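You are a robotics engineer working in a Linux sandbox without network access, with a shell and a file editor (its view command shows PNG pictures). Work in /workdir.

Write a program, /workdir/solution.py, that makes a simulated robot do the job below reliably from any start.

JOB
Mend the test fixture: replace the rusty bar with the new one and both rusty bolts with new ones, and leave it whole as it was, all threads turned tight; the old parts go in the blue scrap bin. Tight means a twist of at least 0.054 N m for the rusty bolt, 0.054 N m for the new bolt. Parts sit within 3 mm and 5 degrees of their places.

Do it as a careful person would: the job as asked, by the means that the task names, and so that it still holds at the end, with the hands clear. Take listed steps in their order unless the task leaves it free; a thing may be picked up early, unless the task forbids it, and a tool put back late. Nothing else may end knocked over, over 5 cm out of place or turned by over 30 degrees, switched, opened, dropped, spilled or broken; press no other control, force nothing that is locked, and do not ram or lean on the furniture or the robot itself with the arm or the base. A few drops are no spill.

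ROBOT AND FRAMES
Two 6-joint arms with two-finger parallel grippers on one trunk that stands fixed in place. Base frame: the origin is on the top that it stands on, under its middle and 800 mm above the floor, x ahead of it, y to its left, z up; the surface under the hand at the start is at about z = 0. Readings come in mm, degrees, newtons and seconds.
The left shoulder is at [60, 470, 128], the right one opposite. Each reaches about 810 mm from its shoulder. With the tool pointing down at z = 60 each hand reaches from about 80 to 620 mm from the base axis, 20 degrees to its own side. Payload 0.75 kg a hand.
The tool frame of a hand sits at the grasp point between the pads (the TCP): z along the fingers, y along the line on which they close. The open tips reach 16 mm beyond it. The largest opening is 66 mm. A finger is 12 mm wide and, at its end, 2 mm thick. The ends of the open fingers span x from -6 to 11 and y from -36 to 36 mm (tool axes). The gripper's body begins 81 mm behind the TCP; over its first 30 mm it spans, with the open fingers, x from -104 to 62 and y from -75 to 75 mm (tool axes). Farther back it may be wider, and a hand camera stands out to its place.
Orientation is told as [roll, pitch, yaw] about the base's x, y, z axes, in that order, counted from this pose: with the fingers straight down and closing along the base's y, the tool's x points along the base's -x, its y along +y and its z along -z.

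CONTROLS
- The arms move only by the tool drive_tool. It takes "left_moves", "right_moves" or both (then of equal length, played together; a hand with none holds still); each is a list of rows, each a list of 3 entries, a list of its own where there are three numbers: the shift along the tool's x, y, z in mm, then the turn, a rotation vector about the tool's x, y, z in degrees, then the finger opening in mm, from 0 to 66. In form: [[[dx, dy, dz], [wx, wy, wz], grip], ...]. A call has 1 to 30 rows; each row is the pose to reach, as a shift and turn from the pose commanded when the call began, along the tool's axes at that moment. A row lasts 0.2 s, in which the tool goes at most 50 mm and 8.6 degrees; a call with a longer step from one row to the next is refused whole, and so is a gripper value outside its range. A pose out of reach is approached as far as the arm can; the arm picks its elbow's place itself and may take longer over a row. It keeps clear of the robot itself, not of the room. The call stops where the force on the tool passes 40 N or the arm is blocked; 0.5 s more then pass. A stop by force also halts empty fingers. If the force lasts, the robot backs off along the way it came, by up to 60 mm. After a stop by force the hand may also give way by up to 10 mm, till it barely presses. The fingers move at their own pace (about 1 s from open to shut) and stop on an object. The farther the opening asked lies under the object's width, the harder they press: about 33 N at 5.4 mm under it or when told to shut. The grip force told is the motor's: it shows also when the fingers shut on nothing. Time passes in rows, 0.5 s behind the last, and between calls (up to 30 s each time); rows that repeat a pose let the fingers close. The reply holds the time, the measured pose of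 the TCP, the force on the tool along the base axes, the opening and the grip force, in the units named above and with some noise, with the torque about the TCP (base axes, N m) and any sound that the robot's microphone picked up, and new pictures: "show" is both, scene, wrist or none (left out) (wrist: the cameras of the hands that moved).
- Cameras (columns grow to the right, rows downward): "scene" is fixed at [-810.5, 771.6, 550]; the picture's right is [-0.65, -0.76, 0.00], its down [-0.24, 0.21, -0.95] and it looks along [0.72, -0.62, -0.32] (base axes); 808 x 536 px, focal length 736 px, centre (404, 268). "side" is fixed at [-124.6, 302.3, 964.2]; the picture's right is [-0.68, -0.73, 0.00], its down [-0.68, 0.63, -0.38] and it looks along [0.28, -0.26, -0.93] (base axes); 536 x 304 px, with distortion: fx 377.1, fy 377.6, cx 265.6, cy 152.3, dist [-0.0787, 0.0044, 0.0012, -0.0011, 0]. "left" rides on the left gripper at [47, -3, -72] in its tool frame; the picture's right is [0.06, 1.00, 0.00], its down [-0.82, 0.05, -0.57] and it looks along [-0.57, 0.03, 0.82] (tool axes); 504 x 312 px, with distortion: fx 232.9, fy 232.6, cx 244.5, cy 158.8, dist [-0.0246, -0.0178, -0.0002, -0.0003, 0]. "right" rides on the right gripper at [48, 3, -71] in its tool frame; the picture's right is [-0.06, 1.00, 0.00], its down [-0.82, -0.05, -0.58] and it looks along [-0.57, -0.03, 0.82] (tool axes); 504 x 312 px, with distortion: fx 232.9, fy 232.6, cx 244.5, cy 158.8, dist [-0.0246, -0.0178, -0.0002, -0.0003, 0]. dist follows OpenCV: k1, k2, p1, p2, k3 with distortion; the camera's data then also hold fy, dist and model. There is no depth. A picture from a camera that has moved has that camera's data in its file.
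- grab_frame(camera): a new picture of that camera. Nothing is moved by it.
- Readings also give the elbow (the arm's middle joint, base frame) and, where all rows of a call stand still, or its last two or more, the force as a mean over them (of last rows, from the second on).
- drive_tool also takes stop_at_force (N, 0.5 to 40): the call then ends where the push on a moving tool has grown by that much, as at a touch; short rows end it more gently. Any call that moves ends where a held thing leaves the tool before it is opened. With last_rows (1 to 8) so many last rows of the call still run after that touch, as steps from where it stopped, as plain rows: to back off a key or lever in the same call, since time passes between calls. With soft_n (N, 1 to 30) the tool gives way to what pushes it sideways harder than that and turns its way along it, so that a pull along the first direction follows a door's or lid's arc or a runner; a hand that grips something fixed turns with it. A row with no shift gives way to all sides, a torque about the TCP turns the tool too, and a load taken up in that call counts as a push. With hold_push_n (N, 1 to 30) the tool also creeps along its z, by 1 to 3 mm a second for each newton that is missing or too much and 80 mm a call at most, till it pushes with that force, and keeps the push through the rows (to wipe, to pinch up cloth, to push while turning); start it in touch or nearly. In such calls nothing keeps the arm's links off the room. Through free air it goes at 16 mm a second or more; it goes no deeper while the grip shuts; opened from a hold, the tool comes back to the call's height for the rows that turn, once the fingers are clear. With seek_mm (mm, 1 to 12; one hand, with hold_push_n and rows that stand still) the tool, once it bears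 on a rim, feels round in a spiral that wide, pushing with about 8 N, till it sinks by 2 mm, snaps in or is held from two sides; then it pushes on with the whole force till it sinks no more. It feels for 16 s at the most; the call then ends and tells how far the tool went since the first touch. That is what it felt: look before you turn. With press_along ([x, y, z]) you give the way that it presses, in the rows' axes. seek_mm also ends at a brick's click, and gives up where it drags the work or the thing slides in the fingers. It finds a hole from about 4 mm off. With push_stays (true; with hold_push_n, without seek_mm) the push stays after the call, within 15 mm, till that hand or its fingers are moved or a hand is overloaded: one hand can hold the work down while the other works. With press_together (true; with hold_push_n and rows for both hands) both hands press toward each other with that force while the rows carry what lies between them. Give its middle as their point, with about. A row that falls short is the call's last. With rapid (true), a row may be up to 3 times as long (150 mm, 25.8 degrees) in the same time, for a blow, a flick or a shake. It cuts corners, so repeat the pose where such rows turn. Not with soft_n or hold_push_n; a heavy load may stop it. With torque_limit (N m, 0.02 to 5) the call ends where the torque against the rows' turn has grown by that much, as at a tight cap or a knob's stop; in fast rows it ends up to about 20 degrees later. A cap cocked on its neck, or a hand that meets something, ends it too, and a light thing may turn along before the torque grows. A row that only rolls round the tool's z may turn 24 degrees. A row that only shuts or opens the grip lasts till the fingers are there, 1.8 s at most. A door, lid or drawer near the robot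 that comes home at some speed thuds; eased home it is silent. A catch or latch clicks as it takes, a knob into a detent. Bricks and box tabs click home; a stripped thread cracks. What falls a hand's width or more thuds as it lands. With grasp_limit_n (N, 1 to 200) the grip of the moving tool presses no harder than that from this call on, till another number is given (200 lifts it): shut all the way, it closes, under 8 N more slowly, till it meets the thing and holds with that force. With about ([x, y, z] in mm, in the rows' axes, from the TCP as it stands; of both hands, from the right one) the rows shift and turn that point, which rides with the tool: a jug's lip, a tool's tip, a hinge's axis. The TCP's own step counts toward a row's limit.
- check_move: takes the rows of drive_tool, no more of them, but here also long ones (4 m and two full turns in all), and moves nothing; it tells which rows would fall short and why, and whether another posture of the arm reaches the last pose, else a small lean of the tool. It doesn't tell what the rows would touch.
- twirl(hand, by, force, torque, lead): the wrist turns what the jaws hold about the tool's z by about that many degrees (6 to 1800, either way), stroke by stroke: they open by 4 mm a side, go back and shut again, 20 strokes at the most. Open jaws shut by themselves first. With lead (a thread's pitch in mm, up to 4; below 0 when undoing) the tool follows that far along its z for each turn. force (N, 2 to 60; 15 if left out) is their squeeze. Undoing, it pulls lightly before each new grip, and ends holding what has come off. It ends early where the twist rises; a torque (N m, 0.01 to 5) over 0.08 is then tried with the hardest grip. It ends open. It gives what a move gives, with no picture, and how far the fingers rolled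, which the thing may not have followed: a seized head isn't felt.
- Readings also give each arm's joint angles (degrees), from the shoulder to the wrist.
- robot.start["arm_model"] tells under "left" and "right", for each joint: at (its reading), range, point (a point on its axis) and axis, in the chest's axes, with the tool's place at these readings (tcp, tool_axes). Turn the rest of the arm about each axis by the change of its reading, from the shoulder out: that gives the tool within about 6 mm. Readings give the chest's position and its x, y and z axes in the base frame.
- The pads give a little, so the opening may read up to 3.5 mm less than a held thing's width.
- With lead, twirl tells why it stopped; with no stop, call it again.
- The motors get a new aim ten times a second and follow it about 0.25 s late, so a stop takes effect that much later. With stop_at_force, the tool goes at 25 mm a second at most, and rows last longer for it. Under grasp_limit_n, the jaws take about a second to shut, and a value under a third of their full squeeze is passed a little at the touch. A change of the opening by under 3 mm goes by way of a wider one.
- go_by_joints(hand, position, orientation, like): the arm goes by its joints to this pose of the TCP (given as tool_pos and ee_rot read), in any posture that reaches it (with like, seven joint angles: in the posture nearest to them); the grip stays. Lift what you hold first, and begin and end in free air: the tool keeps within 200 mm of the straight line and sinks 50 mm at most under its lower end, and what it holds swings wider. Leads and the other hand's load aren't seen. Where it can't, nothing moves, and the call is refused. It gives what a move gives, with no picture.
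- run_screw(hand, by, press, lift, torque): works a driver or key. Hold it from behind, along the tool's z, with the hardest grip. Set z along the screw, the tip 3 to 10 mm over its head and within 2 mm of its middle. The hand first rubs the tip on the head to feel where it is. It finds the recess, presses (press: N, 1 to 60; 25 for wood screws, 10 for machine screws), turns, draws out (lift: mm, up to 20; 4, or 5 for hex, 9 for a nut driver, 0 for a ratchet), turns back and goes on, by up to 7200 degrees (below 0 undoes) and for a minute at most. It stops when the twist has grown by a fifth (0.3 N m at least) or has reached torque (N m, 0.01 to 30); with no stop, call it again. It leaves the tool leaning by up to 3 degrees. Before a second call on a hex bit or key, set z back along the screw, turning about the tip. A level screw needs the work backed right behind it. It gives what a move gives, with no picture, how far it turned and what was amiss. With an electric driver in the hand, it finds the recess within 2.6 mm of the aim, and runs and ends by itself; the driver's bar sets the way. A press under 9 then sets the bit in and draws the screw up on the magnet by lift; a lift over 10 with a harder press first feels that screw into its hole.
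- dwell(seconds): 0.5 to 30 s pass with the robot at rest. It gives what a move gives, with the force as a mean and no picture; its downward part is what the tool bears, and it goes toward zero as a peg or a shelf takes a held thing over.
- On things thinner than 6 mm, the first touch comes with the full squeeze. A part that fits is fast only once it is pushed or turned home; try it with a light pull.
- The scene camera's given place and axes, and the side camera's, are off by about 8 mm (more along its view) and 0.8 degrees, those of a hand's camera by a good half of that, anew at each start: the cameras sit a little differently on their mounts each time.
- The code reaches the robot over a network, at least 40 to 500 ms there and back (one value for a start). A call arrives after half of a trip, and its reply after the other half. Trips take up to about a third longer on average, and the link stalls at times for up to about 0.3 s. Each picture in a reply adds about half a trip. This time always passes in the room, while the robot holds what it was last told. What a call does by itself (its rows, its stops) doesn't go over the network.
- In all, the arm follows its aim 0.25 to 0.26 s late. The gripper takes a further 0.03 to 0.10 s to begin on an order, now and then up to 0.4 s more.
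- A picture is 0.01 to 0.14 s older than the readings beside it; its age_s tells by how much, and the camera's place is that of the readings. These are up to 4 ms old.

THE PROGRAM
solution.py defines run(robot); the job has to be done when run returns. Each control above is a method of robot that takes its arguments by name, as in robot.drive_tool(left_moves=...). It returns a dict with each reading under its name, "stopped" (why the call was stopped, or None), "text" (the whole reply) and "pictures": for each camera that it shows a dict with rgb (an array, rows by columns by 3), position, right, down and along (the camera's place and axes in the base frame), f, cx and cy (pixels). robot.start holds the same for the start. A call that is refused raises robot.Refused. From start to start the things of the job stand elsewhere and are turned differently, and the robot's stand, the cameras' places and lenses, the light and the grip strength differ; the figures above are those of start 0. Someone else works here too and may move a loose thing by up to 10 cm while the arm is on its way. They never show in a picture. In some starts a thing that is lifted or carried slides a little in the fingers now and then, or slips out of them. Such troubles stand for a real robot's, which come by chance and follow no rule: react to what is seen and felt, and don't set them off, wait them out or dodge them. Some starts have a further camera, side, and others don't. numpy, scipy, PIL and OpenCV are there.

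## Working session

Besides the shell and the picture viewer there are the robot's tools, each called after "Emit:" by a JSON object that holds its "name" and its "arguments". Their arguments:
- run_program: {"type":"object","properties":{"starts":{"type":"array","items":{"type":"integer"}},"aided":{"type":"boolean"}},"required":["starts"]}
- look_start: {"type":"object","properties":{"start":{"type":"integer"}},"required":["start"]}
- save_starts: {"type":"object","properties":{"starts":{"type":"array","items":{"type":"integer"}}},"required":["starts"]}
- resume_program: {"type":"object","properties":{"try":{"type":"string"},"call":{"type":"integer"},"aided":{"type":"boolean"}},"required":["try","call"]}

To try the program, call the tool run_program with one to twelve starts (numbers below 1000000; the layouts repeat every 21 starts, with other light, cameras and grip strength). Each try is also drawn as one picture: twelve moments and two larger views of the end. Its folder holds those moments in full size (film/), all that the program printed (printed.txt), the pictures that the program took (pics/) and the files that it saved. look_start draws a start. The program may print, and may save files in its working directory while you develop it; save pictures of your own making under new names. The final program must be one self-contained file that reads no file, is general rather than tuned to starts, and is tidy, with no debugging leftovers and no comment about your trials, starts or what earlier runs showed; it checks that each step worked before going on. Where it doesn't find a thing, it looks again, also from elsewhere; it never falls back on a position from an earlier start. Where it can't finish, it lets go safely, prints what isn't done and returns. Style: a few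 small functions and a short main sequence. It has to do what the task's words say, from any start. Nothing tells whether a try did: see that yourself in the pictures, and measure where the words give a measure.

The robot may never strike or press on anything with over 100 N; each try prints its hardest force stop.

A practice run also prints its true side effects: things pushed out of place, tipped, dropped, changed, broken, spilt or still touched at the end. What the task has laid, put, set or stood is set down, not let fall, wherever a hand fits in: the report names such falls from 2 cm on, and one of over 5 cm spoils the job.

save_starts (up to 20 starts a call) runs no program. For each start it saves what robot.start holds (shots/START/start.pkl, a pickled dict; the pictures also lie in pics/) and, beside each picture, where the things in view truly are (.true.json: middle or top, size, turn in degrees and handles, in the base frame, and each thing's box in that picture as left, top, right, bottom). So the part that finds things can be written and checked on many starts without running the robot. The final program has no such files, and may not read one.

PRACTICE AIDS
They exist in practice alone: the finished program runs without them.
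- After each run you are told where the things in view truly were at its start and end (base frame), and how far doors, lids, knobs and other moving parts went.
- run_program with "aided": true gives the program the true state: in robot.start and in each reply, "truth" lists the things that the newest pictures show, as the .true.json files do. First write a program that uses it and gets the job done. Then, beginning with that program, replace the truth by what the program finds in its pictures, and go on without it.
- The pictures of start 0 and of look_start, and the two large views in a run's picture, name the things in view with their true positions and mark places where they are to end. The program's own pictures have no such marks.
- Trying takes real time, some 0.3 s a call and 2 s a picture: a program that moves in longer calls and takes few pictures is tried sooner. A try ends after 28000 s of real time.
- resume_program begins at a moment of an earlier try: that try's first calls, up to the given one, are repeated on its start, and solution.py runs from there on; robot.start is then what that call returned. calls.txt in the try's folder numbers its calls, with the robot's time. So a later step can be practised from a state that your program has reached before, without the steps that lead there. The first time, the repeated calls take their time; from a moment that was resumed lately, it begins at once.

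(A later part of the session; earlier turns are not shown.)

```bash
cd /workdir; cat src/g_bench* src/g_find* src/j_main*
```

```text
# ---------------------------------------------------------------- the bench and what is on it

CARRY_HEIGHT = 160
MOST_STRAIN = 900
LEVEL = np.array([1, 1, 0, 0, 0, 1])
UNKNOWN = pose((0, 0, -1000))


def known(thing):
    return thing.place[2, 3] > UNKNOWN[2, 3] / 2


def looking_at(arm, point, R, distance, aside=0):
    """The tool's pose, turned as R, that shows a point from that far: between open fingers, or beside shut ones."""
    way = (rot((0, -12 if aside else -24, 0)) @ rot((aside, 0, 0)))[:, 2]
    return pose(point - R @ (arm.mount[:3, 3] + distance * way), R)


def crowding(poses, opening, obstacles):
    """A cost for how near the hand comes to these pieces at these poses."""
    parts, cost = hand(opening), 0
    wire = np.concatenate([part.wire() for part in parts])
    for T, obstacle in itertools.product(poses, obstacles):
        corners = apply(inv(T), obstacle.points)
        depth = max(obstacle.depth(apply(T, wire)).max(), *(part.depth(corners).max() for part in parts))
        cost += max(0, depth + 10) ** 3 / (50 if obstacle.kind == "far side" else 10)
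    return cost


def skirt_trunk(arm, goal, bends=3):
    """Goes to a pose, bending the way outward where the hand would come near the trunk."""
    poses = [arm.fk(q + arm.offsets)[0] for q in arm.line(goal, 160)[1:-1]]
    costs = [crowding([T], arm.grip, TRUNK) for T in poses]
    if not bends or sum(costs) < 10:
        return check(arm.go(goal))
    T = poses[np.argmax(costs)]
    for stage in (pose(50 * unit(T[:3, 3] * (1, 1, 0))) @ T, goal):
        skirt_trunk(arm, stage, bends - 1)


class Bench:
    def __init__(self, robot):
        self.belief, self.things, self.views, self.surveys = Belief(), [], [], 0
        self.blanks, self.shunned = [], []   # places where a thing was sought in vain; poses at which a step failed
        self.arms = self.left, self.right = [Arm(robot, side, self.belief) for side in ("left", "right")]
        self.busy = self.right               # the arm that is over the middle of the bench
        self.finger = 17                     # how far the right fingertips reach beyond the tool's point, as last felt
        self.fixture = self.add("test fixture", FIXTURE, np.eye(4))
        self.bin = self.add("scrap bin", BIN)
        self.old_bar = self.add("rusty bar", bar_shape("rust"), SEAT, self.fixture)
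        self.new_bar = self.add("new bar", bar_shape("brass"))
        self.old_bolts = [self.add("rusty bolt", bolt_shape("rust", "rust"), flat(0, y, HOME, 0), self.fixture) for y in HOLES]
        self.new_bolts = [self.add("new bolt", bolt_shape("thread", "steel")) for _ in HOLES]

    def add(self, name, solids, T=UNKNOWN, carrier=None):
        self.things.append(self.belief.add(Body(name, solids, T, carrier), 0))
        return self.things[-1]

    def load(self, carrier):
        return [thing for thing in self.things if thing.carrier is carrier]

    @property
    def missing(self):
        return [thing for thing in self.load(None) if not known(thing)]

    def lose(self, thing, why):
        """Gives a step up, and with it what is known of a thing's place."""
        self.blanks.append(thing.place)
        self.belief.reset(thing, UNKNOWN)
        raise Miss(why)

    @property
    def bars(self):
        """The bar that is on the fixture, if any."""
        return [thing for thing in self.load(self.fixture) if "bar" in thing.name]

    def strain(self, arm, T, opening, but=None):
        """A cost for having the tool at this pose: for the arm's posture and for what the hand comes near."""
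        q, above = arm.reach(T), arm.reach(raised(T, max(0, CARRY_HEIGHT - T[2, 3])))
        if q is None or above is None:
            return np.inf
        obstacles = SURROUNDINGS + [piece for thing in self.things if thing is not but and thing.carrier not in self.arms
                                    for piece in thing.pieces() if piece.kind not in ("socket", "insert")]
        failures = sum(norm(gap(T, place) / (30, 30, 60, 20, 20, 20)) < 1 for other, place in self.shunned if other is arm)
        posture = 0.2 * abs(q[5]) + 0.3 * abs(q[3]) + max(0, 70 - q[2]) + 4 * max(0, 52 - above[2])
        return crowding([T], opening, obstacles) + posture + 100 * failures

    def travel(self, arm, target):
        """Brings an arm to a pose by way of the carrying height, round the trunk, with the other arm out of its way."""
        if self.busy not in (None, arm):
            self.park(self.busy)
        self.busy, way = arm, gap(target, arm.place)
        far = norm(way[:2]) > 30 or norm(way[3:]) > 40
        lifts = [raised(T, CARRY_HEIGHT - T[2, 3]) for T in (arm.place, target) if far and T[2, 3] < CARRY_HEIGHT - 5]
        for goal in lifts + [target]:
            skirt_trunk(arm, goal)

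    def park(self, arm):
        self.travel(arm, pose((160, 320 * arm.sign, 230), facing(0)))
        self.busy = None

    def view(self, arm, point, turns, distance, *poses):
        """Takes a picture of a point with the tool turned in one of these ways, else at one of these poses."""
        arm.grip = 0 if self.load(arm) else 66
        options = [looking_at(arm, point, R, distance, aside) for R in turns for aside in ((0,) if arm.grip else (-27, 27))]
        cost, T = min(((self.strain(arm, T, arm.grip) + 25 * k, T) for k, T in enumerate([*options, *poses])), key=first)
        if cost > MOST_STRAIN:
            raise Miss("there is no room for a look")
        self.travel(arm, T)
        return arm.look()

    def fit(self, thing, view, shifts, together=(), only=None):
        """Fits a thing, or only some pieces of it, to a picture, together with these things on it.

        All other things just hide parts of it."""
        own = [thing, *together]
        near = [other for other in self.things if other not in own and norm(gap(other.place, thing.place)[:3]) < 220]
        solids, among = ([piece for other in group for piece in other.pieces(thing.place)] for group in (own, near))
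        return self.belief.fit(thing, view, only or solids, among, shifts)

    def measure(self, thing, view, spread, shifts, least=0.45, only=None):
        """Corrects a thing's pose from a picture. False if it isn't seen near where it was thought to be."""
        fit = self.fit(self.belief.loosen(thing, spread), view, shifts, only=only)
        if fit.share > least:
            fit.adopt()
        return fit.share > least
# ---------------------------------------------------------------- finding things

STANDING = flat(0, 0, TIP, 0)
LYING = pose((0, 0, 8.5), rot((0, -84, 0)) @ rot((0, 0, 30)))


def upright(place):
    return place[2, 2] > 0.8


def likely_places(thing, views, hidden):
    """Guesses of a loose thing's pose from the plan of the bench."""
    kind = thing.solids[0].kind
    if "bin" in thing.name:
        return [T @ flat(0, 0, 0, yaw) for middle in (0, 90)
                for T in by_colour(views, [(kind, 60, BIN)], middle + steps(45, 5), 1) for yaw in (0, 180)]
    if "bar" in thing.name:
        return [T @ raised(rolled(roll), z + lift) for z, masks in ((13, hidden), (29, ()), (45, ()), (63, ()))
                for T in by_colour(views, [(kind, z + 5, thing.solids[:1])], steps(90, 10), 2, masks)
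                for lift, roll in ((4, 0), (5, -22), (5, 22), *itertools.product((0, 8), (0, 90, 180, 270)))]
    return [T for rest, yaws in ((STANDING, (0, 30)), (LYING, np.arange(0, 360, 15))) for floor, count in ((0, 8), (8, 5))
            for T in by_edges(views, thing.solids, raised(rest, floor), yaws, count, hidden)]


def freedom(thing):
    """How far a loose thing's pose may be from a guess of it."""
    if "bin" in thing.name:
        return 4 * LEVEL
    if "bar" in thing.name:
        return np.array([2, 2, 1.5, 2.5, 2.5, 3])
    return np.array([2, 2, 1, 0.2, 0.2, 8] if upright(thing.place) else [2, 2, 1, 6, 6, 6])


def locate(bench, thing):
    """Finds a loose thing in the pictures of the last survey, among the things whose places are known."""
    hidden = [piece for other in bench.things if known(other) and other.carrier not in bench.arms for piece in other.pieces()]

    def judged(guess):
        score, place = support(bench.views, thing.solids, hidden, guess)
        blanks = sum(norm(place[:3, 3] - blank[:3, 3]) < 15 and place[:3, 2] @ blank[:3, 2] > 0.8 for blank in bench.blanks)
        tilt = angle_between(place[:3, 2], UP)
        return score - 0.2 * ramp(place[0, 3], 240, 300) - 0.15 * blanks - 0.04 * ramp(tilt, 0, 25), place

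    best = max(map(judged, likely_places(thing, bench.views, hidden)), key=first)
    if "bar" in thing.name:
        turns = [(0, 0, 5), (6, 0, 0), (0, 9, 0), (0, 0, 2.5), (6, 0, 0), (0, 5, 0), (3, 0, 0)]
    else:
        turns = [best[1][2, :3] * angle for angle in ((15, 7) if "bolt" in thing.name else (3,))]
    for turn in turns:
        options = [judged(best[1] @ pose(R=rot(np.multiply(turn, way)))) for way in (-1, 1)]
        best = max([best, *options], key=first)
    thing.pose = best[1]
    bench.belief.reset(thing, thing.pose, None, freedom(thing))


def without_bars(view):
    """A picture in which all that has a bar's colour is marked as in the way."""
    view = copy.copy(view)
    view.clear = view.clear & (cv2.dilate(view.tint("rust") + view.tint("brass"), np.ones((7, 7))) < 0.7)
    return view


def find_fixture(bench, views):
    """Finds the fixture in one arm's pictures, which also tells how far that arm's readings are off."""
    fixture, fits = bench.fixture, []
    layers = [("dark", 50, FIXTURE[1:2])] + [(bar.solids[0].kind, 70, bar.solids[:1]) for bar in bench.bars]
    guesses = [by_colour([view], layers, np.arange(-90, 90, 6), 2) + [fixture.pose] for view in views[-2:]]
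    views = views if bench.bars else [without_bars(view) for view in views]
    for view, places in zip(views[-2:], guesses):
        for T in places:
            shift = np.r_[gap(T, fixture.pose)[:5] * (1, 1, 0, 0, 0), wrap(heading(T[:3, 0]) - heading(fixture.pose[:3, 0]), 180)]
            fits.append((bench.fit(fixture, view, shift + around(12, steps(6, 3)), bench.bars), view))
    fit, best_view = max(fits, key=lambda pair: pair[0].share * min(pair[0].length, 150) * (pair[0].pose[0, 3] < 240))
    if fit.share < 0.5:
        raise Miss("the fixture is not to be seen")
    fit.adopt()
    for view in views[::-1]:
        fit = bench.fit(fixture, view, around(3), bench.bars)
        if view is not best_view and fit.share > 0.5:
            fit.adopt()


def survey(bench):
    """Looks the bench over with each hand, from other places each time, and finds the fixture and all that is missing."""
    x, z = ((130, 230), (170, 210), (115, 260))[bench.surveys % 3]
    bench.surveys += 1
    bench.belief.loosen(bench.fixture, [100, 100, 0, 0, 0, 30])
    bench.views = []
    for arm in bench.arms:
        held = [piece for thing in bench.load(arm) for piece in thing.pieces(arm.place)]
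        arm.grip = 0 if held else 66
        for y in (350, 280, 210, 140, 70):
            bench.travel(arm, pose((x, y * arm.sign, z), facing(-90 * arm.sign)))
            bench.views.append(arm.look(held))
        if arm.white is None:
            arm.calibrate(bench.views[-5:])
        if not held:
            find_fixture(bench, bench.views[-5:])
    for thing in bench.missing:
        locate(bench, thing)


def measure_fixture(bench, view, together):
    """Corrects the fixture's pose from a picture that shows enough of it; it may have been pushed since it was seen."""
    for spread, shifts, least in ((0.7, around(3, z=(-3, 0, 3)), 0.5), (8, around(13.5, steps(6, 3)), 0.4)):
        fit = bench.fit(bench.belief.loosen(bench.fixture, spread * LEVEL), view, shifts, together)
        if fit.length < 14:
            return None
        if fit.share > least and (fit.surprise < 5 or spread > 1):
            return fit.adopt()
    raise Miss("the fixture is not where it was")


def inspect(bench, arm, together):
    """Looks along the fixture and measures it. Gives the picture."""
    turns = [facing(-90 * arm.sign, pitch) for pitch in (0, 20, 35)]
    view = bench.view(arm, apply(bench.fixture.place, (0, 0, 50)), turns, 215)
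    measure_fixture(bench, view, together)
    return view
# ---------------------------------------------------------------- the job

def note_drop(bench, thing):
    """Guesses where a thing that has left the fingers has gone: a bolt back into its hole, scrap into the bin."""
    T, carrier = thing.landing
    if "bar" in thing.name or carrier is not bench.fixture or norm(gap(carrier.place @ T, thing.place)[:2]) > 25:
        in_bin = "rusty" in thing.name and (abs((inv(bench.bin.place) @ thing.place)[:2, 3]) < 45).all()
        T, carrier = UNKNOWN, bench.bin if in_bin else None
    leave(bench, thing, T, carrier)


def withdraw(bench):
    """After a miss: notes what the hands have lost, opens those that are empty and draws them up."""
    for arm in bench.arms:
        for thing in bench.load(arm):
            if not holds(arm, thing):
                note_drop(bench, thing)
        if not bench.load(arm) and arm.opening > 2:
            arm.set_grip(min(arm.opening + 6, 66))
        if arm.place[2, 3] < CARRY_HEIGHT:
            arm.go(raised(arm.place, CARRY_HEIGHT - arm.place[2, 3]), speed=80)


def empty_hands(bench):
    """Sets down what a hand still holds, on a free part of the bench."""
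    for thing in bench.load(bench.left) + bench.load(bench.right):
        set_down(bench, thing, sum(free_places(bench, thing), []), None)


def persist(bench, step, *args):
    """Does a step, and after each miss takes it up again, if need be with a new look over the bench. True if it worked."""
    for attempt in range(8):
        try:
            if attempt:
                withdraw(bench)
            if attempt > 2 and not bench.missing:
                empty_hands(bench)
            if step is not survey and (attempt > 1 or bench.missing):
                survey(bench)
            step(bench, *args)
            return True
        except (Miss, bench.left.robot.Refused) as miss:
            print(f"Trouble: {miss}.")
            bench.shunned.append((bench.busy, bench.busy and bench.busy.place))
    return False


def clear_hands(bench):
    withdraw(bench)
    empty_hands(bench)
    for arm in sorted(bench.arms, key=lambda arm: arm is not bench.busy):
        bench.park(arm)


def run(robot):
    bench = Bench(robot)
    new_bolts = list(enumerate(zip(bench.new_bolts, HOLES), 1))
    job = [("finding the parts", survey)]
    job += [(f"scrapping rusty bolt {k}", scrap, bolt) for k, bolt in enumerate(bench.old_bolts, 1)]
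    job += [("scrapping the rusty bar", scrap, bench.old_bar), ("fitting the new bar", fit_bar, bench.new_bar)]
    job += [(f"putting in new bolt {k}", insert, *pair) for k, pair in new_bolts]
    job += [(f"tightening new bolt {k}", screw, *pair) for k, pair in new_bolts]
    while job and persist(bench, *job[0][1:]):
        job.pop(0)
    try:
        clear_hands(bench)
    except (Miss, robot.Refused) as miss:
        print(f"The hands could not be cleared: {miss}.")
    print("Not done: " + ", ".join(name for name, *_ in job) + "." if job else "The fixture is mended.")
```

```bash
cd /workdir; cat src/h_job* src/i_bolts*
```

```text
# ---------------------------------------------------------------- picking and placing

class Grasp:
    """The tool's pose in a thing's frame, the width between the fingers there, and a cost.

    One that isn't firm only serves to move the thing to where a firm one can be had."""

    def __init__(self, point, R, width, cost, firm=True):
        self.pose, self.width, self.cost, self.firm = pose(point, R) @ pose(-PAD), width, cost, firm


def bar_grasps(bar):
    """By a boss; or by its middle, from whichever face is up, the fingertips keeping clear of the seat's lips."""
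    by_boss = [Grasp((0, y, 9.5), facing(yaw, pitch), 16, 30 + abs(pitch), False)
               for y in HOLES for yaw in (0, 180) for pitch in (0, 25, 55, -35)]
    top = -1 if "rusty" in bar.name else 0.5
    faces = [(0, (0, 0, top), 26), (90, (3, 0, -6), 14), (-90, (-3, 0, -6), 14), (180, (0, 0, -9), 26)]
    by_middle = [Grasp(point + UP * abs(pitch) / 25 * (roll == 0), rot((0, roll, 0)) @ facing(yaw, pitch), width, cost)
                 for roll, point, width in faces for yaw in (-90, 90)
                 for pitch, cost in ((25, 0), (12, 10), (0, 10), (45, 40), (-20, 40))]
    return by_boss if bar.hemmed else by_boss + by_middle


def bolt_grasps(bolt):
    """By its head: across the flats where it stands, and level across it where it lies."""
    if upright(bolt.place):
        return [Grasp((0, 0, 0), facing(yaw, pitch), 17, cost)
                for yaw in range(0, 360, 60) for pitch, cost in ((25, 0), (0, 80), (45, 60))]
    up = bolt.place[2, :3]
    return [Grasp(1.5 * up, facing(heading(-way * up), way * pitch), 17, 0, False) for way in (1, -1) for pitch in (50, 84)]


def best_place(bench, arm, thing, grasp, places):
    """The cost of the place for a held thing that suits the arm best, and which of these places that is."""
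    costs = [bench.strain(arm, place @ grasp, thing.width + 8, thing) for place in places]
    return min(costs), np.argmin(costs)


def free_places(bench, thing):
    """Lists of poses for a thing on its side of the bench, where the last survey showed no edges.

    In the first list it is upright, in the next it lies, and in a last one a bar is about to tip from its back onto its side."""
    side = np.sign(thing.place[1, 3])
    clutter = cv2.blur(from_above(bench.views, 0, oriented_edges).max(0), (50, 50))
    clutter += sum(norm(CELLS - other.place[:2, 3], axis=-1) < 55 for other in bench.things if other is not thing)
    near = (abs(CELLS - (130, 230 * side)) < (65, 120)).all(-1) - norm(CELLS - (170, 180 * side), axis=-1) / 4000
    rests = [[flat(0, 0, TIP if "bolt" in thing.name else BAR_HALF, yaw) for yaw in range(0, 360, 45)]]
    if "bolt" in thing.name:
        rests += [[flat(0, -15 * side, 0, 90 * side) @ LYING]]
    else:
        rests += [[flat(0, 0, z, 90 * side) @ rolled(roll) @ flat(0, 0, 0, yaw) for yaw in (0, 180)]
                  for z, roll in ((BAR_HALF, -90), (BAR_HALF + 2, -135))]
    return [[T @ rest for T in peaks([near - clutter], (0,), 2, 60) for rest in kind] for kind in rests]


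def aims(bench, thing, places):
    """The places asked for, then those for a stopover. On the fixture one hand can leave the rusty bar for the other."""
    yield places
    if thing is bench.old_bar:
        yield [raised(seat, 4) for seat in seats(bench)]
    yield from free_places(bench, thing)


def plan_grasp(bench, thing, places, arms):
    """The arm and the grasp that suit best both for picking a thing up and for where it is to go, and those places.

    They are free places on the bench if no firm grasp suits the ones asked for."""
    options = [(grasp.cost + bench.strain(arm, thing.place @ grasp.pose, grasp.width + 16, thing), arm, grasp)
               for grasp in (bar_grasps if "bar" in thing.name else bolt_grasps)(thing) for arm in arms]
    for aim in aims(bench, thing, places):
        least, best = MOST_STRAIN, None
        for cost, arm, grasp in sorted(options, key=first):
            if cost < least and (grasp.firm or aim is not places):
                thing.width = grasp.width
                cost += best_place(bench, arm, thing, grasp.pose, aim)[0]
                if cost < least:
                    least, best = cost, (arm, grasp, aim)
        if best:
            arm, grasp, aim = best
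            thing.width = grasp.width
            return arm, grasp.pose, aim
    bench.lose(thing, f"there is no room to take hold of the {thing.name}")


def observe(bench, thing, view):
    reach, least = (9, 0.35) if "bolt" in thing.name else (13.5, 0.45)
    if thing.carrier is bench.fixture:
        measure_fixture(bench, view, bench.bars)
    elif not bench.measure(thing, view, freedom(thing), around(reach), least):
        bench.lose(thing, f"the {thing.name} is not where it was seen")


def holds(arm, thing):
    return -4 < arm.opening - thing.width < 3.5


def take(bench, arm, thing, held, height):
    """Shuts the fingers on a thing that lies between them as held says, and lifts it."""
    arm.set_grip(0)
    if not holds(arm, thing):
        bench.lose(thing, f"the fingers have not closed on the {thing.name}")
    thing.landing = thing.pose, thing.carrier
    bench.belief.reset(thing, held, arm, [1.5, 0.3, 1.5, 1, 3, 1.5])
    check(arm.go(raised(arm.place, height), speed=50, learn=False))


def measure_held(bench, thing, view):
    """Finds how a thing lies in the fingers; it may have slid."""
    for spread, shifts, least in ((0.4, grid(x=steps(2, 1), z=steps(2, 1)), 0.55),
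                                  (5, grid(x=steps(9, 1.5), z=steps(9, 1.5), pitch=steps(18, 6)), 0.4)):
        fit = bench.fit(bench.belief.loosen(thing, np.multiply([1, 0.05, 1, 0.2, 2, 0.2], spread)), view, shifts)
        if holds(thing.carrier, thing) and fit.share > least and fit.surprise < 5:
            return fit.adopt()
    raise Miss(f"the {thing.name} is not seen in the fingers")


def pick(bench, thing, places, arms):
    """Picks a thing up, if it can with a grasp that suits one of these places."""
    arm, grasp, aim = plan_grasp(bench, thing, places, arms)
    if thing.carrier is bench.fixture:
        inspect(bench, arm, bench.bars)
    else:
        R = (thing.place @ grasp)[:3, :3]
        turns = [R] + [facing(heading(-R[:, 0]) + turn) for turn in (0, -45, 45, -90, 90)]
        observe(bench, thing, bench.view(arm, thing.place[:3, 3], turns, 170, raised(thing.place @ grasp, 70)))
        arm, grasp, aim = plan_grasp(bench, thing, places, [arm])
    arm.grip = 50
    bench.travel(arm, raised(thing.place @ grasp, 28))
    observe(bench, thing, arm.look())
    arm.set_grip(thing.width + 16)
    stop = arm.settle(thing.place @ grasp, 1.3, most=5)
    if stop:
        thing.hemmed = "bar" in thing.name and not thing.hemmed
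        raise Miss(stop)
    thing.stopover = None if aim is places else aim
    slid = gap(inv(arm.place) @ thing.place, inv(grasp)) * (1, 0, 1, 0, 0, 0)
    take(bench, arm, thing, nudge(inv(grasp), slid), 35)


def fetch(bench, thing, places, arms):
    """Gets a thing in hand for one of these places, if need be after moving it to where it is easier to take."""
    for _ in range(4):
        if thing.carrier not in bench.arms:
            pick(bench, thing, places, arms)
        if not thing.stopover:
            return thing.carrier
        measure_held(bench, thing, thing.carrier.look())
        set_down(bench, thing, thing.stopover, None)
    raise Miss(f"no grasp of the {thing.name} suits its place")


def leave(bench, thing, T, carrier):
    thing.hemmed, thing.stopover = False, None
    bench.belief.reset(thing, T, carrier)


def let_go(bench, thing, by):
    """Opens the fingers by so much and draws the hand back, leaving the thing where it lands."""
    arm = thing.carrier
    if not holds(arm, thing):
        raise Miss(f"the {thing.name} has left the fingers")
    arm.set_grip(thing.width + by)
    leave(bench, thing, *thing.landing)
    arm.go(arm.place @ pose(-30 * UP), speed=80, learn=False)


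def set_down(bench, thing, places, carrier):
    """Lowers a held thing onto the best of these places and lets it go."""
    arm = thing.carrier
    place = places[best_place(bench, arm, thing, inv(thing.pose), places)[1]]
    tool = place @ inv(thing.pose)
    bench.travel(arm, raised(tool, 125))
    thing.landing = inv(carrier.place) @ place if carrier else place, carrier
    check(arm.go(raised(tool, 12), speed=80, learn=False))
    arm.go(tool, speed=30, learn=False)
    let_go(bench, thing, 6)
    arm.go(raised(arm.place, 90))


def bin_places(bench, thing):
    """Places on the floor of the bin: the bolts stand at its low front, the bar lies along its middle."""
    if "bar" in thing.name:
        return [bench.bin.place @ flat(0, 8, 3 + BAR_HALF, yaw) @ rolled(roll) for yaw in (0, 180) for roll in range(0, 360, 90)]
    x = -25 if thing is bench.old_bolts[0] else 25
    return [bench.bin.place @ flat(x, -38, 3 + TIP, yaw) for yaw in range(0, 360, 30)]


def view_bin(bench, arm):
    """Measures the bin. Gives the picture."""
    turns = [facing(yaw) for yaw in (90, 45, 0, -45, -90)]
    view = bench.view(arm, apply(bench.bin.place, (0, 0, 40)), turns, 260)
    if not bench.measure(bench.bin, view, 3 * LEVEL, around(9, steps(4, 4))):
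        bench.lose(bench.bin, "the bin is not where it was")
    return view


def rust_in_bin(bench, view):
    return (view.tint("rust") * view.mask(bench.bin.pieces()) * view.clear).sum() > 40


def scrap(bench, thing):
    """Takes a rusty part off the fixture, or from where it has fallen, and sets it down in the bin."""
    if thing.carrier is bench.fixture and "bolt" in thing.name:
        unscrew(bench, thing)
    if thing.carrier is not bench.bin:
        arm = fetch(bench, thing, bin_places(bench, thing), bench.arms)
        measure_held(bench, thing, view_bin(bench, arm))
        set_down(bench, thing, bin_places(bench, thing), bench.bin)
    if not (rust_in_bin(bench, bench.busy.look()) or rust_in_bin(bench, view_bin(bench, bench.busy))):
        bench.lose(thing, f"the {thing.name} is not seen in the bin")


def seats(bench):
    return [bench.fixture.place @ SEAT @ flat(0, 0, 0, yaw) for yaw in (0, 180)]


def lay_bar(bench, bar):
    """Sets one corner of the held bar down between the seat's lips, slides it up to them and lays the bar flat.

    The slide is told to go on beyond the lips, farthest in the way in which the arm gives most."""
    arm = bar.carrier
    way, ahead = best_place(bench, arm, bar, inv(bar.pose), seats(bench))[1], np.array([1, arm.sign, 1])

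    def tool(*shift, lean=1):
        corner = apply(bench.fixture.place @ SEAT, ahead * (13, 42, -BAR_HALF))
        tilt = pose(corner + ahead * shift, rot(np.array([-2.7 * arm.sign, 8, 0]) * lean)) @ pose(-corner)
        return tilt @ seats(bench)[way] @ inv(bar.pose)

    bench.travel(arm, tool(38, 20, 30))
    bar.landing = SEAT, bench.fixture
    view = arm.look()
    measure_held(bench, bar, view)
    measure_fixture(bench, view, [])
    check(arm.go(tool(-3, -3, 14), speed=60))
    check(arm.settle(tool(-3, -3, 6), (1, 1, 2), 40))
    check(arm.go(tool(-3, -3, -4), speed=20, learn=False))
    floor = gap(arm.place, tool(0, 0, 0))[2]
    check(arm.go(tool(-3, -3, floor + 0.5), learn=False))
    check(arm.go(tool(8, 3.5, floor + 0.3), speed=12, learn=False))
    check(arm.go(tool(4, 2.5, floor - 1.5, lean=0), speed=4, learn=False))
    let_go(bench, bar, 14)


def foot_of(bench, bar):
    """Looks at the bar on the fixture from both ends. Gives the corners of its foot, counted from the seat's middle."""
    bench.belief.loosen(bar, [2, 2, 1.5, 2, 6, 2])
    for arm in sorted(bench.arms, key=lambda arm: arm is not bench.busy):
        if not bench.measure(bar, inspect(bench, arm, []), 0, grid(steps(4.5, 1.5), steps(4.5, 1.5), (0, 2), steps(10, 10))):
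            bench.lose(bar, "the new bar is not seen on the fixture")
    return apply(inv(SEAT) @ bar.pose, grid((-13, 13), (-42, 42), (-BAR_HALF,))[:, :3]) + (0, 0, BAR_HALF)


def fit_bar(bench, bar):
    """Lays the new bar on its seat, and again until it is seen to lie flat between the lips."""
    arms = bench.arms
    for _ in range(5):
        arms = [fetch(bench, bar, seats(bench), arms)]
        lay_bar(bench, bar)
        foot = foot_of(bench, bar)
        if foot[:, 2].max() < 2.2 and abs(foot.mean(0)).max() < 2.5:
            return bench.belief.reset(bar, SEAT, bench.fixture, LEVEL)
    raise Miss("the new bar does not lie on its seat")
# ---------------------------------------------------------------- bolts

TAPS = [(0, 0), (0, 0), (1.2, 0), (-1.2, 0), (0, 1.2), (0, -1.2), (2.2, 0), (-2.2, 0), (1.2, 1.2), (-1.2, -1.2)]


def tips_at(bench, y, z, yaw, centred=True):
    """The right tool's pose with its fingertips over the fixture's middle line: the pads' middle, or else its axis."""
    return pose(apply(bench.fixture.place, (0, y, z)), facing(yaw)) @ pose((-PAD[0] * centred, 0, -bench.finger))


def over_head(bench, bolt, yaw, height=0, centred=True):
    """The tool's pose for turning a bolt, with the fingertips just clear of the bar's boss."""
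    return tips_at(bench, bolt.pose[1, 3], HOME - 2 + height, yaw, centred)


def gauge(bench, arm, bolt):
    """Looks at a bolt, then touches the bar and the bolt's head. Gives how far it stands above home, and the picture."""
    arm.grip = 40
    bench.travel(arm, over_head(bench, bolt, 90, 28, False))
    view = arm.look()
    measure_fixture(bench, view, bench.bars)
    arm.grip = 0
    check(arm.go(tips_at(bench, 0, LOOSE + 14, 90)))
    early = 7 - arm.touch(tips_at(bench, 0, BAR_TOP + 7, 90))
    if abs(early) > 6:
        raise Miss("the bar is not felt where it should be")
    bench.finger += early
    check(arm.go(tips_at(bench, 0, LOOSE + 14, 90), learn=False))
    check(arm.go(tips_at(bench, bolt.pose[1, 3], LOOSE + 14, 90)))
    rise = LOOSE + 5 - HOME - arm.touch(tips_at(bench, bolt.pose[1, 3], LOOSE + HEAD + 5, 90))
    check(arm.go(tips_at(bench, bolt.pose[1, 3], LOOSE + 14, 90), learn=False))
    arm.set_grip(30)
    if rise < -4:
        bench.lose(bolt, f"the {bolt.name} is not in its hole")
    return rise, view


def grip_head(arm, force):
    if not 15.2 < arm.set_grip(0, force) < 20:
        raise Miss("the fingers have not closed on the bolt's head")


def feel_head(bench, arm, bolt):
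    """Fingers shut on a head have it midway between them; this corrects the fixture's place."""
    across = arm.place[:3, 1] * (1, 1, 0)
    off = gap(arm.place @ pose((0, 0, bench.finger - 2)), over_head(bench, bolt, 0, centred=False))[:3] @ across
    bench.fixture.correct(np.r_[across * off, 0, 0, 0])


def stroke(bench, arm, bolt, sense):
    """Turns a bolt half a turn, in (sense 1) or out (-1). True if it stopped the hand."""
    start, arm.grip = 30 + 90 * sense, 30
    check(arm.roll(wrap(heading(-arm.place[:3, 0]) - 30) + 30 - start))
    target = pose(over_head(bench, bolt, start, centred=False)[:3, 3], arm.place[:3, :3])
    if norm(gap(target, arm.place)[:3] / (1.5, 1.5, 1.2)) > 1:
        check(arm.settle(target, (1.5, 1.5, 1.2)))
    grip_head(arm, 15)
    stop = arm.roll(180 * sense, torque_limit=0.1 if sense > 0 else 0.4)
    if "torque" not in stop and "held thing" not in stop:
        check(stop)
    return "torque" in stop


def wrench(bench, arm, bolt, near, turn, torque):
    """Turns a bolt slowly by its flats, from about this yaw of the hand on. True if that torque soon stopped it."""
    start = near + wrap(heading(bolt.place[:3, 0]) - near, 60)
    check(arm.settle(over_head(bench, bolt, start)))
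    grip_head(arm, 20)
    feel_head(bench, arm, bolt)
    stop = arm.go(over_head(bench, bolt, start + turn), speed=2, learn=False, torque_limit=torque)
    if not stop:
        feel_head(bench, arm, bolt)
    elif "torque" not in stop:
        check(stop)
    arm.set_grip(30)
    return abs(wrap(heading(-arm.place[:3, 0]) - start)) < 20


def comes_out(bench, arm, bolt):
    """Pulls lightly at a bolt while undoing it a little more. True if it follows."""
    arm.set_grip(30)
    check(arm.settle(over_head(bench, bolt, 60, 2), 1.3))
    grip_head(arm, 12)
    target = over_head(bench, bolt, 90, 10)
    if arm.go(target, speed=10, learn=False) or gap(target, arm.place)[2] > 3.5 or not holds(arm, bolt):
        arm.set_grip(30)
        check(arm.go(over_head(bench, bolt, 90)))
        return False
    return True


def unscrew(bench, bolt):
    arm = bench.right
    inspect(bench, arm, bench.bars)
    for _ in range(3):
        rise = gauge(bench, arm, bolt)[0]
        wrench(bench, arm, bolt, 30, 90, 0.6)
        for _ in range(max(0, round((LOOSE - HOME - rise) / (PITCH / 2))) + 1):
            stroke(bench, arm, bolt, -1)
        if comes_out(bench, arm, bolt):
            return take(bench, arm, bolt, pose(PAD + 2 * UP, facing(0).T), 50)
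    raise Miss("the rusty bolt does not come out")


def over_hole(bench, hole):
    """The poses of a bolt that stands with its tip at the top of one of the new bar's holes."""
    top = apply(bench.new_bar.place, (0, hole, BAR_HALF))
    return [pose(top + UP * TIP, rot((0, 0, yaw))) for yaw in range(0, 360, 30)]


def sight_hole(bench, bolt):
    """Measures a held bolt, the fixture and the bar in one picture."""
    view = bolt.carrier.look()
    measure_held(bench, bolt, view)
    measure_fixture(bench, view, bench.bars)
    bench.measure(bench.new_bar, view, 0.3 * LEVEL, around(1.5))


def find_hole(bench, bolt, tool):
    """Taps a held bolt down on a hole, looking anew each time, till its tip goes in. Gives the tap that did it."""
    arm = bolt.carrier
    for tap in TAPS:
        check(arm.go(tool(7), speed=60))
        sight_hole(bench, bolt)
        aside = pose(rot((0, 0, heading(-arm.place[:3, 0]))) @ (*tap, 0))
        check(arm.settle(aside @ tool(3), (0.7, 0.7, 2)))
        check(arm.go(aside @ tool(-5), speed=15, learn=False))
        if gap(arm.place, tool(-5))[2] < 2.5:
            return aside
        check(arm.go(raised(arm.place, 6), learn=False))
        bench.belief.loosen(bolt, [0, 0, 0, 0.5, 2.5, 0.5])
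    raise Miss("the new bolt does not go into its hole")


def insert(bench, bolt, hole):
    """Picks a new bolt up and sticks it through the bar, down to the mouth of the thread."""
    if bolt.carrier is bench.fixture:
        return
    arm = fetch(bench, bolt, over_hole(bench, hole), bench.arms)
    measure_held(bench, bolt, arm.look())
    way = best_place(bench, arm, bolt, inv(bolt.pose), over_hole(bench, hole))[1]

    def tool(height):
        return raised(over_hole(bench, hole)[way], height) @ inv(bolt.pose)

    bench.travel(arm, tool(16))
    bolt.landing = flat(0, hole, LOOSE, 0), bench.fixture
    sight_hole(bench, bolt)
    aside = find_hole(bench, bolt, tool)
    bench.belief.reset(bench.new_bar, SEAT, bench.fixture, 0.7 * LEVEL)
    check(arm.go(aside @ tool(-24), speed=25, learn=False))
    let_go(bench, bolt, 12)


def screw(bench, bolt, hole):
    """Turns a new bolt in till it is felt to be down on the bar and twice withstands well over the twist asked for."""
    insert(bench, bolt, hole)
    arm = bench.right
    inspect(bench, arm, bench.bars)
    for _ in range(6):
        rise, view = gauge(bench, arm, bolt)
        bench.belief.reset(bolt, flat(0, hole, HOME + rise, 0), bench.fixture, [0.5, 0.5, 2, 0.3, 0.3, 20])
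        seen = bench.fit(bolt, view, grid(z=steps(4.5, 0.75), yaw=steps(30, 7.5)), only=HEAD_TOP).pose
        bench.belief.reset(bolt, flat(0, hole, HOME + rise, heading(seen[:3, 0])), bench.fixture)
        if all(wrench(bench, arm, bolt, 105, -80, 0.13) for _ in range(2)) and rise < 1:
            return
        any(stroke(bench, arm, bolt, 1) for _ in range(13))
        arm.set_grip(30)
        check(arm.go(raised(arm.place, 20), learn=False))
    raise Miss("the new bolt does not get tight")
```

```bash
cd /workdir; cp -r src tmp/src_030; cat dev/ed.py dev/mk.py dev/harness.py; ls runs | tail -20; cat runs/030_start9/out.txt | tail -60
```

```text
def sub(f,a,b):
    f='/workdir/src/'+[n for n in __import__('os').listdir('/workdir/src') if n.startswith(f)][0]
    s=open(f).read(); assert s.count(a)==1,(f,a,s.count(a)); open(f,'w').write(s.replace(a,b))
import sys,glob
files=sorted(glob.glob('/workdir/src/*.py'))+([] if sys.argv[1:]==['final'] else ['/workdir/dev/harness.py']+sys.argv[1:])
s='\n\n'.join(open(f).read() for f in files)
if sys.argv[1:]!=['final']: s=s.replace('surprise=norm(z))','surprise=norm(z), camera=camera(z))')
open('/workdir/solution.py','w').write(s)
import pickle,traceback,io,builtins,time
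np.set_printoptions(suppress=True,linewidth=170,precision=2)
OUT=io.StringIO(); LOG=[]; TAG=[]; FITS=[]; LAST={}; OLD=[]; REPLAY=None
def note(*a): builtins.print(f"{LAST.get('t',0):6.1f} {len(LOG):4d}",*a,file=OUT); open('out.txt','w').write(OUT.getvalue())
def print(*a): note('PRINT',*a); builtins.print(f"{LAST.get('t',0):.0f}s call {len(LOG)} {'/'.join(TAG)}",*a)
class Spy:
    def __init__(s,robot):
        s.r=robot; s.start=robot.start; s.Refused=robot.Refused
        if REPLAY:
            s.start,L=pickle.load(open(f'/workdir/runs/{REPLAY[0]}/log.pkl','rb')); OLD.extend(L[:REPLAY[1]])
        LAST.update(s.start)
    def __getattr__(s,name):
        def f(**k):
            if len(LOG)<len(OLD):
                n,_,k0,o=OLD[len(LOG)]; assert n==name,(n,name,len(LOG))
            else: o=getattr(s.r,name)(**k)
            LOG.append((name,'/'.join(TAG),k,o)); LAST.update(o)
            odd=[l[:150] for l in o['text'].split('\n') if any(w in l for w in('sound','hear','crack','stopped','short','thud'))]
            if odd: note('  !',TAG[-1:] ,odd)
            return o
        return f
def things(name,o=None): return [(t['centre'],t.get('yaw'),t.get('tilt')) for t in (o or LAST).get('truth',[]) if t['name'].endswith(name) and 'centre' in t]
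def traced(f,loud=True):
    @functools.wraps(f)
    def g(*a,**k):
        TAG.append(f.__name__)
        if loud: note('>',f.__name__,*[getattr(x,'name',getattr(x,'side',x)) for x in a[1:] if isinstance(x,(Body,Arm,int,float,str))])
        try: r=f(*a,**k)
        finally: TAG.pop()
        if loud and isinstance(r,(bool,np.bool_,str)): note('<',f.__name__,r)
        return r
    return g
def where(thing,o=None):
    tr=sorted(things(thing.name,o),key=lambda t:norm(np.subtract(t[0],thing.place[:3,3])))
    s=f'at {thing.place[:3,3].round(1)} {heading(thing.place[:3,0]):.0f} {angle_between(thing.place[:3,2],UP):.1f}'
    if thing.carrier: s+=f' rel {thing.pose[:3,3].round(1)} {rotvec(thing.pose).round(1) if isinstance(thing.carrier,Body) else round(heading(-thing.pose[[2,0],2]),1)}'
    return s+''.join(f' T{t}' for t in tr[:1])
_fit=Belief.fit
def fit(self,thing,view,solids,among,shifts):
    r=_fit(self,thing,view,solids,among,shifts); A=view.owner; adopt=r.adopt
    rec=dict(name=thing.name,pic=getattr(view,'index',None),tag='/'.join(TAG),share=r.share,n=r.length,surprise=r.surprise,solids=[(s.points,s.kind) for s in solids],among=[(s.points,s.kind) for s in among],before=thing.camera(view),after=r.camera,clear=np.packbits(view.clear),white=A.white,side=A.side,adopted=False); FITS.append(rec); k=len(FITS)-1
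    def ad():
        b=thing.camera(view); adopt(); rec['adopted']=True
        if 'find_fixture' not in TAG: note(f'    fit{k} {thing.name} {r.share:.2f}/{r.length}/{r.surprise:.1f} d',gap(inv(thing.camera(view)),inv(b))[:3].round(1),where(thing,view.reply))
    if (r.share<=.5 or r.surprise>=5) and 'find_fixture' not in TAG: note(f'    poor{k} {thing.name} {r.share:.2f}/{r.length}/{r.surprise:.1f}')
    r.adopt=ad; return r
Belief.fit=fit
_look=Arm.look
def look(self,*a):
    v=_look(self,*a); v.q=self.q; v.index=len(LOG)-1; v.reply=LOG[-1][3]; return v
Arm.look=look
def say(A,tag='',target=None):
    note('   ',tag,A.place[:3,3].round(1) if target is None else gap(A.place,target).round(1),'F',A.force.round(1),'Tz',A.torque[2],'op',A.opening)
_go=Arm.go
def go(self,target,*a,**k):
    r=_go(self,target,*a,**k); e=gap(self.place,target)
    if (not k.get('learn',True) or norm(e[:3])>4) and 'gauge' not in TAG: say(self,'go',target)
    return r
Arm.go=go
_settle=Arm.settle
def settle(self,target,*a,**k):
    n=len(LOG); r=_settle(self,target,*a,**k); note('    settle',len(LOG)-n,gap(self.place,target).round(1)); return r
Arm.settle=settle
_loc=locate
def locate(bench,thing):
    _loc(bench,thing); note('    located',thing.name,where(thing,{'truth':[t for v in bench.views for t in v.reply.get('truth',[])]}))
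_feel=feel_head
def feel_head(bench,arm,bolt):
    p=bench.fixture.place[:3,3].copy(); _feel(bench,arm,bolt); note('    feel',(bench.fixture.place[:3,3]-p)[:2].round(1),arm.opening)
_foot=foot_of
def foot_of(bench,bar):
    f=_foot(bench,bar); note('    foot',f.mean(0).round(1),f[:,2].round(1),things('new bar'),things('test fixture')); return f
_ff=find_fixture
def find_fixture(bench,views):
    k=len(FITS); _ff(bench,views); note('    fixture',*[f"{f['share']:.2f}{'*'*f['adopted']}" for f in FITS[k:]],where(bench.fixture),views[0].owner.offsets.round(1))
_pg=plan_grasp
def plan_grasp(bench,thing,places,arms):
    arm,g,aim=_pg(bench,thing,places,arms); T=thing.place@g; note('    plan',arm.side,round(heading(-T[:3,0])),round(angle_between(-T[:3,2],UP)),'' if aim is places else f'RELAY {aim[0][:3,3]}'); return arm,g,aim
_g=gauge
def gauge(bench,arm,bolt):
    TAG.append('gauge'); n=len(LOG)
    try: r=_g(bench,arm,bolt)
    finally: TAG.pop()
    tr=sorted(things(bolt.name),key=lambda t:norm(np.subtract(t[0],bolt.place[:3,3])))
    note(f'    gauge {len(LOG)-n} rise {r[0]:.1f} finger {bench.finger:.1f} Fmax {max(l[3].get("right_contact_force",[0,0,0])[2] for l in LOG[n:])} T{tr[:1]}'); return r
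_st=stroke
def stroke(bench,arm,bolt,sense):
    n=len(LOG); r=_st(bench,arm,bolt,sense); ops=[l[3][arm.side+'_opening'] for l in LOG[n:]]
    note('    stroke',len(LOG)-n,gap(arm.place,over_head(bench,bolt,0,0,False))[:3].round(1),ops[-2:],arm.force.round(0),arm.torque[2]); return r
for _n in 'survey pick scrap unscrew screw fit_bar lay_bar insert find_hole wrench inspect comes_out set_down withdraw take'.split(): globals()[_n]=traced(globals()[_n])
for _n in 'stroke find_fixture view_bin'.split(): globals()[_n]=traced(globals()[_n],False)
main=run
def run(robot):
    t0=time.process_time()
    spy=Spy(robot)
    try: main(spy)
    except Exception: traceback.print_exc(file=OUT); builtins.print('CRASH',traceback.format_exc()[-400:])
    finally: note('cpu',round(time.process_time()-t0)); pickle.dump((spy.start,LOG),open('log.pkl','wb')); pickle.dump(FITS,open('fits.pkl','wb'))
025_start70
025_start76
026_start68
027_start52
027_start57
027_start60
027_start68
028_start52
028_start63
028_start64
028_start65
028_start66
028_start67
029_start0
029_start1
029_start2
029_start5
030_start12
030_start8
030_start9
 370.1  147     go [-0.6  1.1 44.7 -0.1  0.1  0.1] F [ 0.4 -0.1  3.5] Tz -0.04 op 49.8
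 370.1  147 PRINT Trouble: out of reach.
 370.1  147 > withdraw
 374.1  150 > survey
 386.5  160     fixture 0.69 0.34 0.69 0.74* 0.30 0.74 0.73 0.69* 0.62* 0.61* 0.52* at [124.3  31.7  -0. ] -1 0.0 T([120.0, 30.0, 27.0], -90.0, 0) [ 2.  -1.6  1.  -3.4 -3.3 -1.6]
 408.9  171     fixture 0.72 0.73* 0.72 0.69 0.23 0.68 0.65* 0.72 0.67* 0.60* 0.54* at [125.2  32.7  -0. ] -1 0.0 T([120.0, 30.0, 27.0], -90.0, 0) [-3.  -2.4  1.5  6.5  0.3 -2. ]
 408.9  171 > pick new bar
 408.9  171     plan left 175 25 RELAY [186.5 209.   13. ]
 434.3  176     fit121 new bar 0.87/90/1.2 d [-2.7  0.7  3.6] at [131.9 362.9   8.6] 115 89.4 T([127.0, 361.0, 13.0], 175.0, 90)
 434.3  176     plan left 175 25 RELAY [188.  207.5  13. ]
 442.2  179   ! ['pick'] ["left hand out of reach, approached as far as the arm can: row 3 (row 3: the arm would meet the robot's body; short by 19.0 mm and 0.0 degrees)"]
 442.2  179     go [ 1.   0.6 46.7 -0.1  0.1  0.1] F [-0.1  0.9  2.3] Tz -0.07 op 49.8
 442.2  179 PRINT Trouble: out of reach.
 442.2  179 > withdraw
 446.3  182 > survey
 458.6  192     fixture 0.81 0.40 0.82* 0.78 0.32 0.79 0.85* 0.80 0.73* 0.70* 0.68* at [124.5  33.2  -0. ] -1 0.0 T([120.0, 30.0, 27.0], -90.0, 0) [ 1.8 -1.3  1.  -3.  -3.1 -1.6]
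 480.1  203     fixture 0.66 0.47 0.65 0.78 0.38 0.78* 0.78 0.65* 0.66* 0.62* 0.57* at [122.2  33.2  -0. ] -1 0.0 T([120.0, 30.0, 27.0], -90.0, 0) [-2.7 -1.9  1.1  6.8  0.3 -1.8]
 480.1  203 > pick new bar
 480.1  203     plan left 175 26 RELAY [185.  210.5  13. ]
 504.3  208     fit144 new bar 0.88/89/0.8 d [0.3 1.5 2.4] at [129.9 362.1   8.6] 133 89.3 T([127.0, 361.0, 13.0], 175.0, 90)
 504.3  208     plan left 175 26 RELAY [186.5 207.5  13. ]
 512.4  211   ! ['pick'] ["left hand out of reach, approached as far as the arm can: row 3 (row 3: the arm would meet the robot's body; short by 19.0 mm and 0.0 degrees)"]
 512.4  211     go [-0.4  0.5 46.6 -0.1  0.2  0. ] F [ 0.7 -0.5  3.3] Tz -0.1 op 49.7
 512.4  211 PRINT Trouble: out of reach.
 512.4  211 > withdraw
 516.2  214 > survey
 528.5  224     fixture 0.81 0.38 0.80 0.87* 0.31 0.86 0.87 0.81* 0.77* 0.71* 0.63* at [122.  32.  -0.] -1 0.0 T([120.0, 30.0, 27.0], -90.0, 0) [ 2.1 -1.2  1.1 -2.9 -3.4 -1.6]
 550.3  235     fixture 0.68 0.69 0.69 0.81* 0.35 0.81 0.81 0.68* 0.69* 0.59* 0.57* at [120.8  31.9  -0. ] -1 0.0 T([120.0, 30.0, 27.0], -90.0, 0) [-2.7 -1.9  1.2  7.   0.4 -1.9]
 550.3  235 > pick new bar
 550.3  235     plan left 175 26 RELAY [183.5 209.   13. ]
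 574.2  240     fit167 new bar 0.85/89/0.6 d [ 0.1 -0.4  1.6] at [128.9 361.8   7.6] 126 89.1 T([127.0, 361.0, 13.0], 175.0, 90)
 574.2  240     plan left 175 26 RELAY [185.  207.5  13. ]
 582.2  243   ! ['pick'] ["left hand out of reach, approached as far as the arm can: row 3 (row 3: the arm would meet the robot's body; short by 19.0 mm and 0.0 degrees)"]
 582.2  243     go [-0.1  0.1 46.3 -0.5  0.   0.1] F [-0.1 -0.3  3.5] Tz -0.07 op 49.8
 582.2  243 PRINT Trouble: out of reach.
 582.2  243 > withdraw
 586.0  246 > survey
 598.4  256     fixture 0.64 0.32 0.64 0.73 0.33 0.74* 0.74 0.67* 0.59* 0.62* 0.55* at [121.9  32.2  -0. ] -1 0.0 T([120.0, 30.0, 27.0], -90.0, 0) [ 2.2 -1.6  1.1 -3.3 -3.2 -1.5]
 621.5  267     fixture 0.69 0.69 0.70* 0.69 0.24 0.70 0.66* 0.70 0.62* 0.56* 0.54* at [124.8  32.7  -0. ] -1 0.0 T([120.0, 30.0, 27.0], -90.0, 0) [-2.9 -2.5  1.3  6.4  0.5 -2. ]
 621.5  267 > pick new bar
 621.5  267     plan left 175 26 RELAY [185. 209.  13.]
 647.0  272     fit190 new bar 0.87/89/0.6 d [-1.6  0.2  0.2] at [129.4 363.3   7.9] 125 88.5 T([127.0, 361.0, 13.0], 175.0, 90)
 647.0  272     plan left 175 26 RELAY [185. 209.  13.]
 654.9  275   ! ['pick'] ["left hand out of reach, approached as far as the arm can: row 3 (row 3: the arm would meet the robot's body; short by 20.0 mm and 0.0 degrees)"]
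 654.9  275     go [ 0.3 -0.8 46.3 -0.3  0.3 -0.2] F [ 0.4 -0.4  3.1] Tz -0.06 op 49.9
 654.9  275 PRINT Trouble: out of reach.
 654.9  275 > withdraw
 658.9  278 > survey
 671.5  288     fixture 0.80 0.37 0.80 0.82 0.34 0.82* 0.81 0.80* 0.74* 0.69* 0.61* at [123.1  32.9  -0. ] -1 0.0 T([120.0, 30.0, 27.0], -90.0, 0) [ 1.8 -1.2  1.  -2.7 -3.1 -1.5]
 693.4  299     fixture 0.69 0.68 0.70 0.76* 0.35 0.76 0.76 0.70* 0.61* 0.60* 0.52* at [121.6  33.   -0. ] -1 0.0 T([120.0, 30.0, 27.0], -90.0, 0) [-2.5 -2.3  1.5  6.7  0.1 -1.8]
 693.4  299 > pick new bar
 693.4  299     plan left 175 26 RELAY [183.5 213.5  13. ]
 716.2  304     fit213 new bar 0.83/89/0.7 d [1.4 1.1 0.1] at [128.4 362.    8.4] 138 89.2 T([127.0, 361.0, 13.0], 175.0, 90)
 716.2  304     plan left 175 26 RELAY [185.  213.5  13. ]
 724.2  307   ! ['pick'] ["left hand out of reach, approached as far as the arm can: row 3 (row 3: the arm would meet the robot's body; short by 19.0 mm and 0.0 degrees)"]
 724.2  307     go [-0.3  0.  46.2 -0.3  0.2 -0.2] F [-0.3 -0.4  2.2] Tz -0.05 op 49.9
 724.2  307 PRINT Trouble: out of reach.
 724.2  307 PRINT GAVE UP [([127.0, 361.0, 13.0], 175.0, 90)]
 724.2  307 > withdraw
 737.4  313 cpu 282
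```

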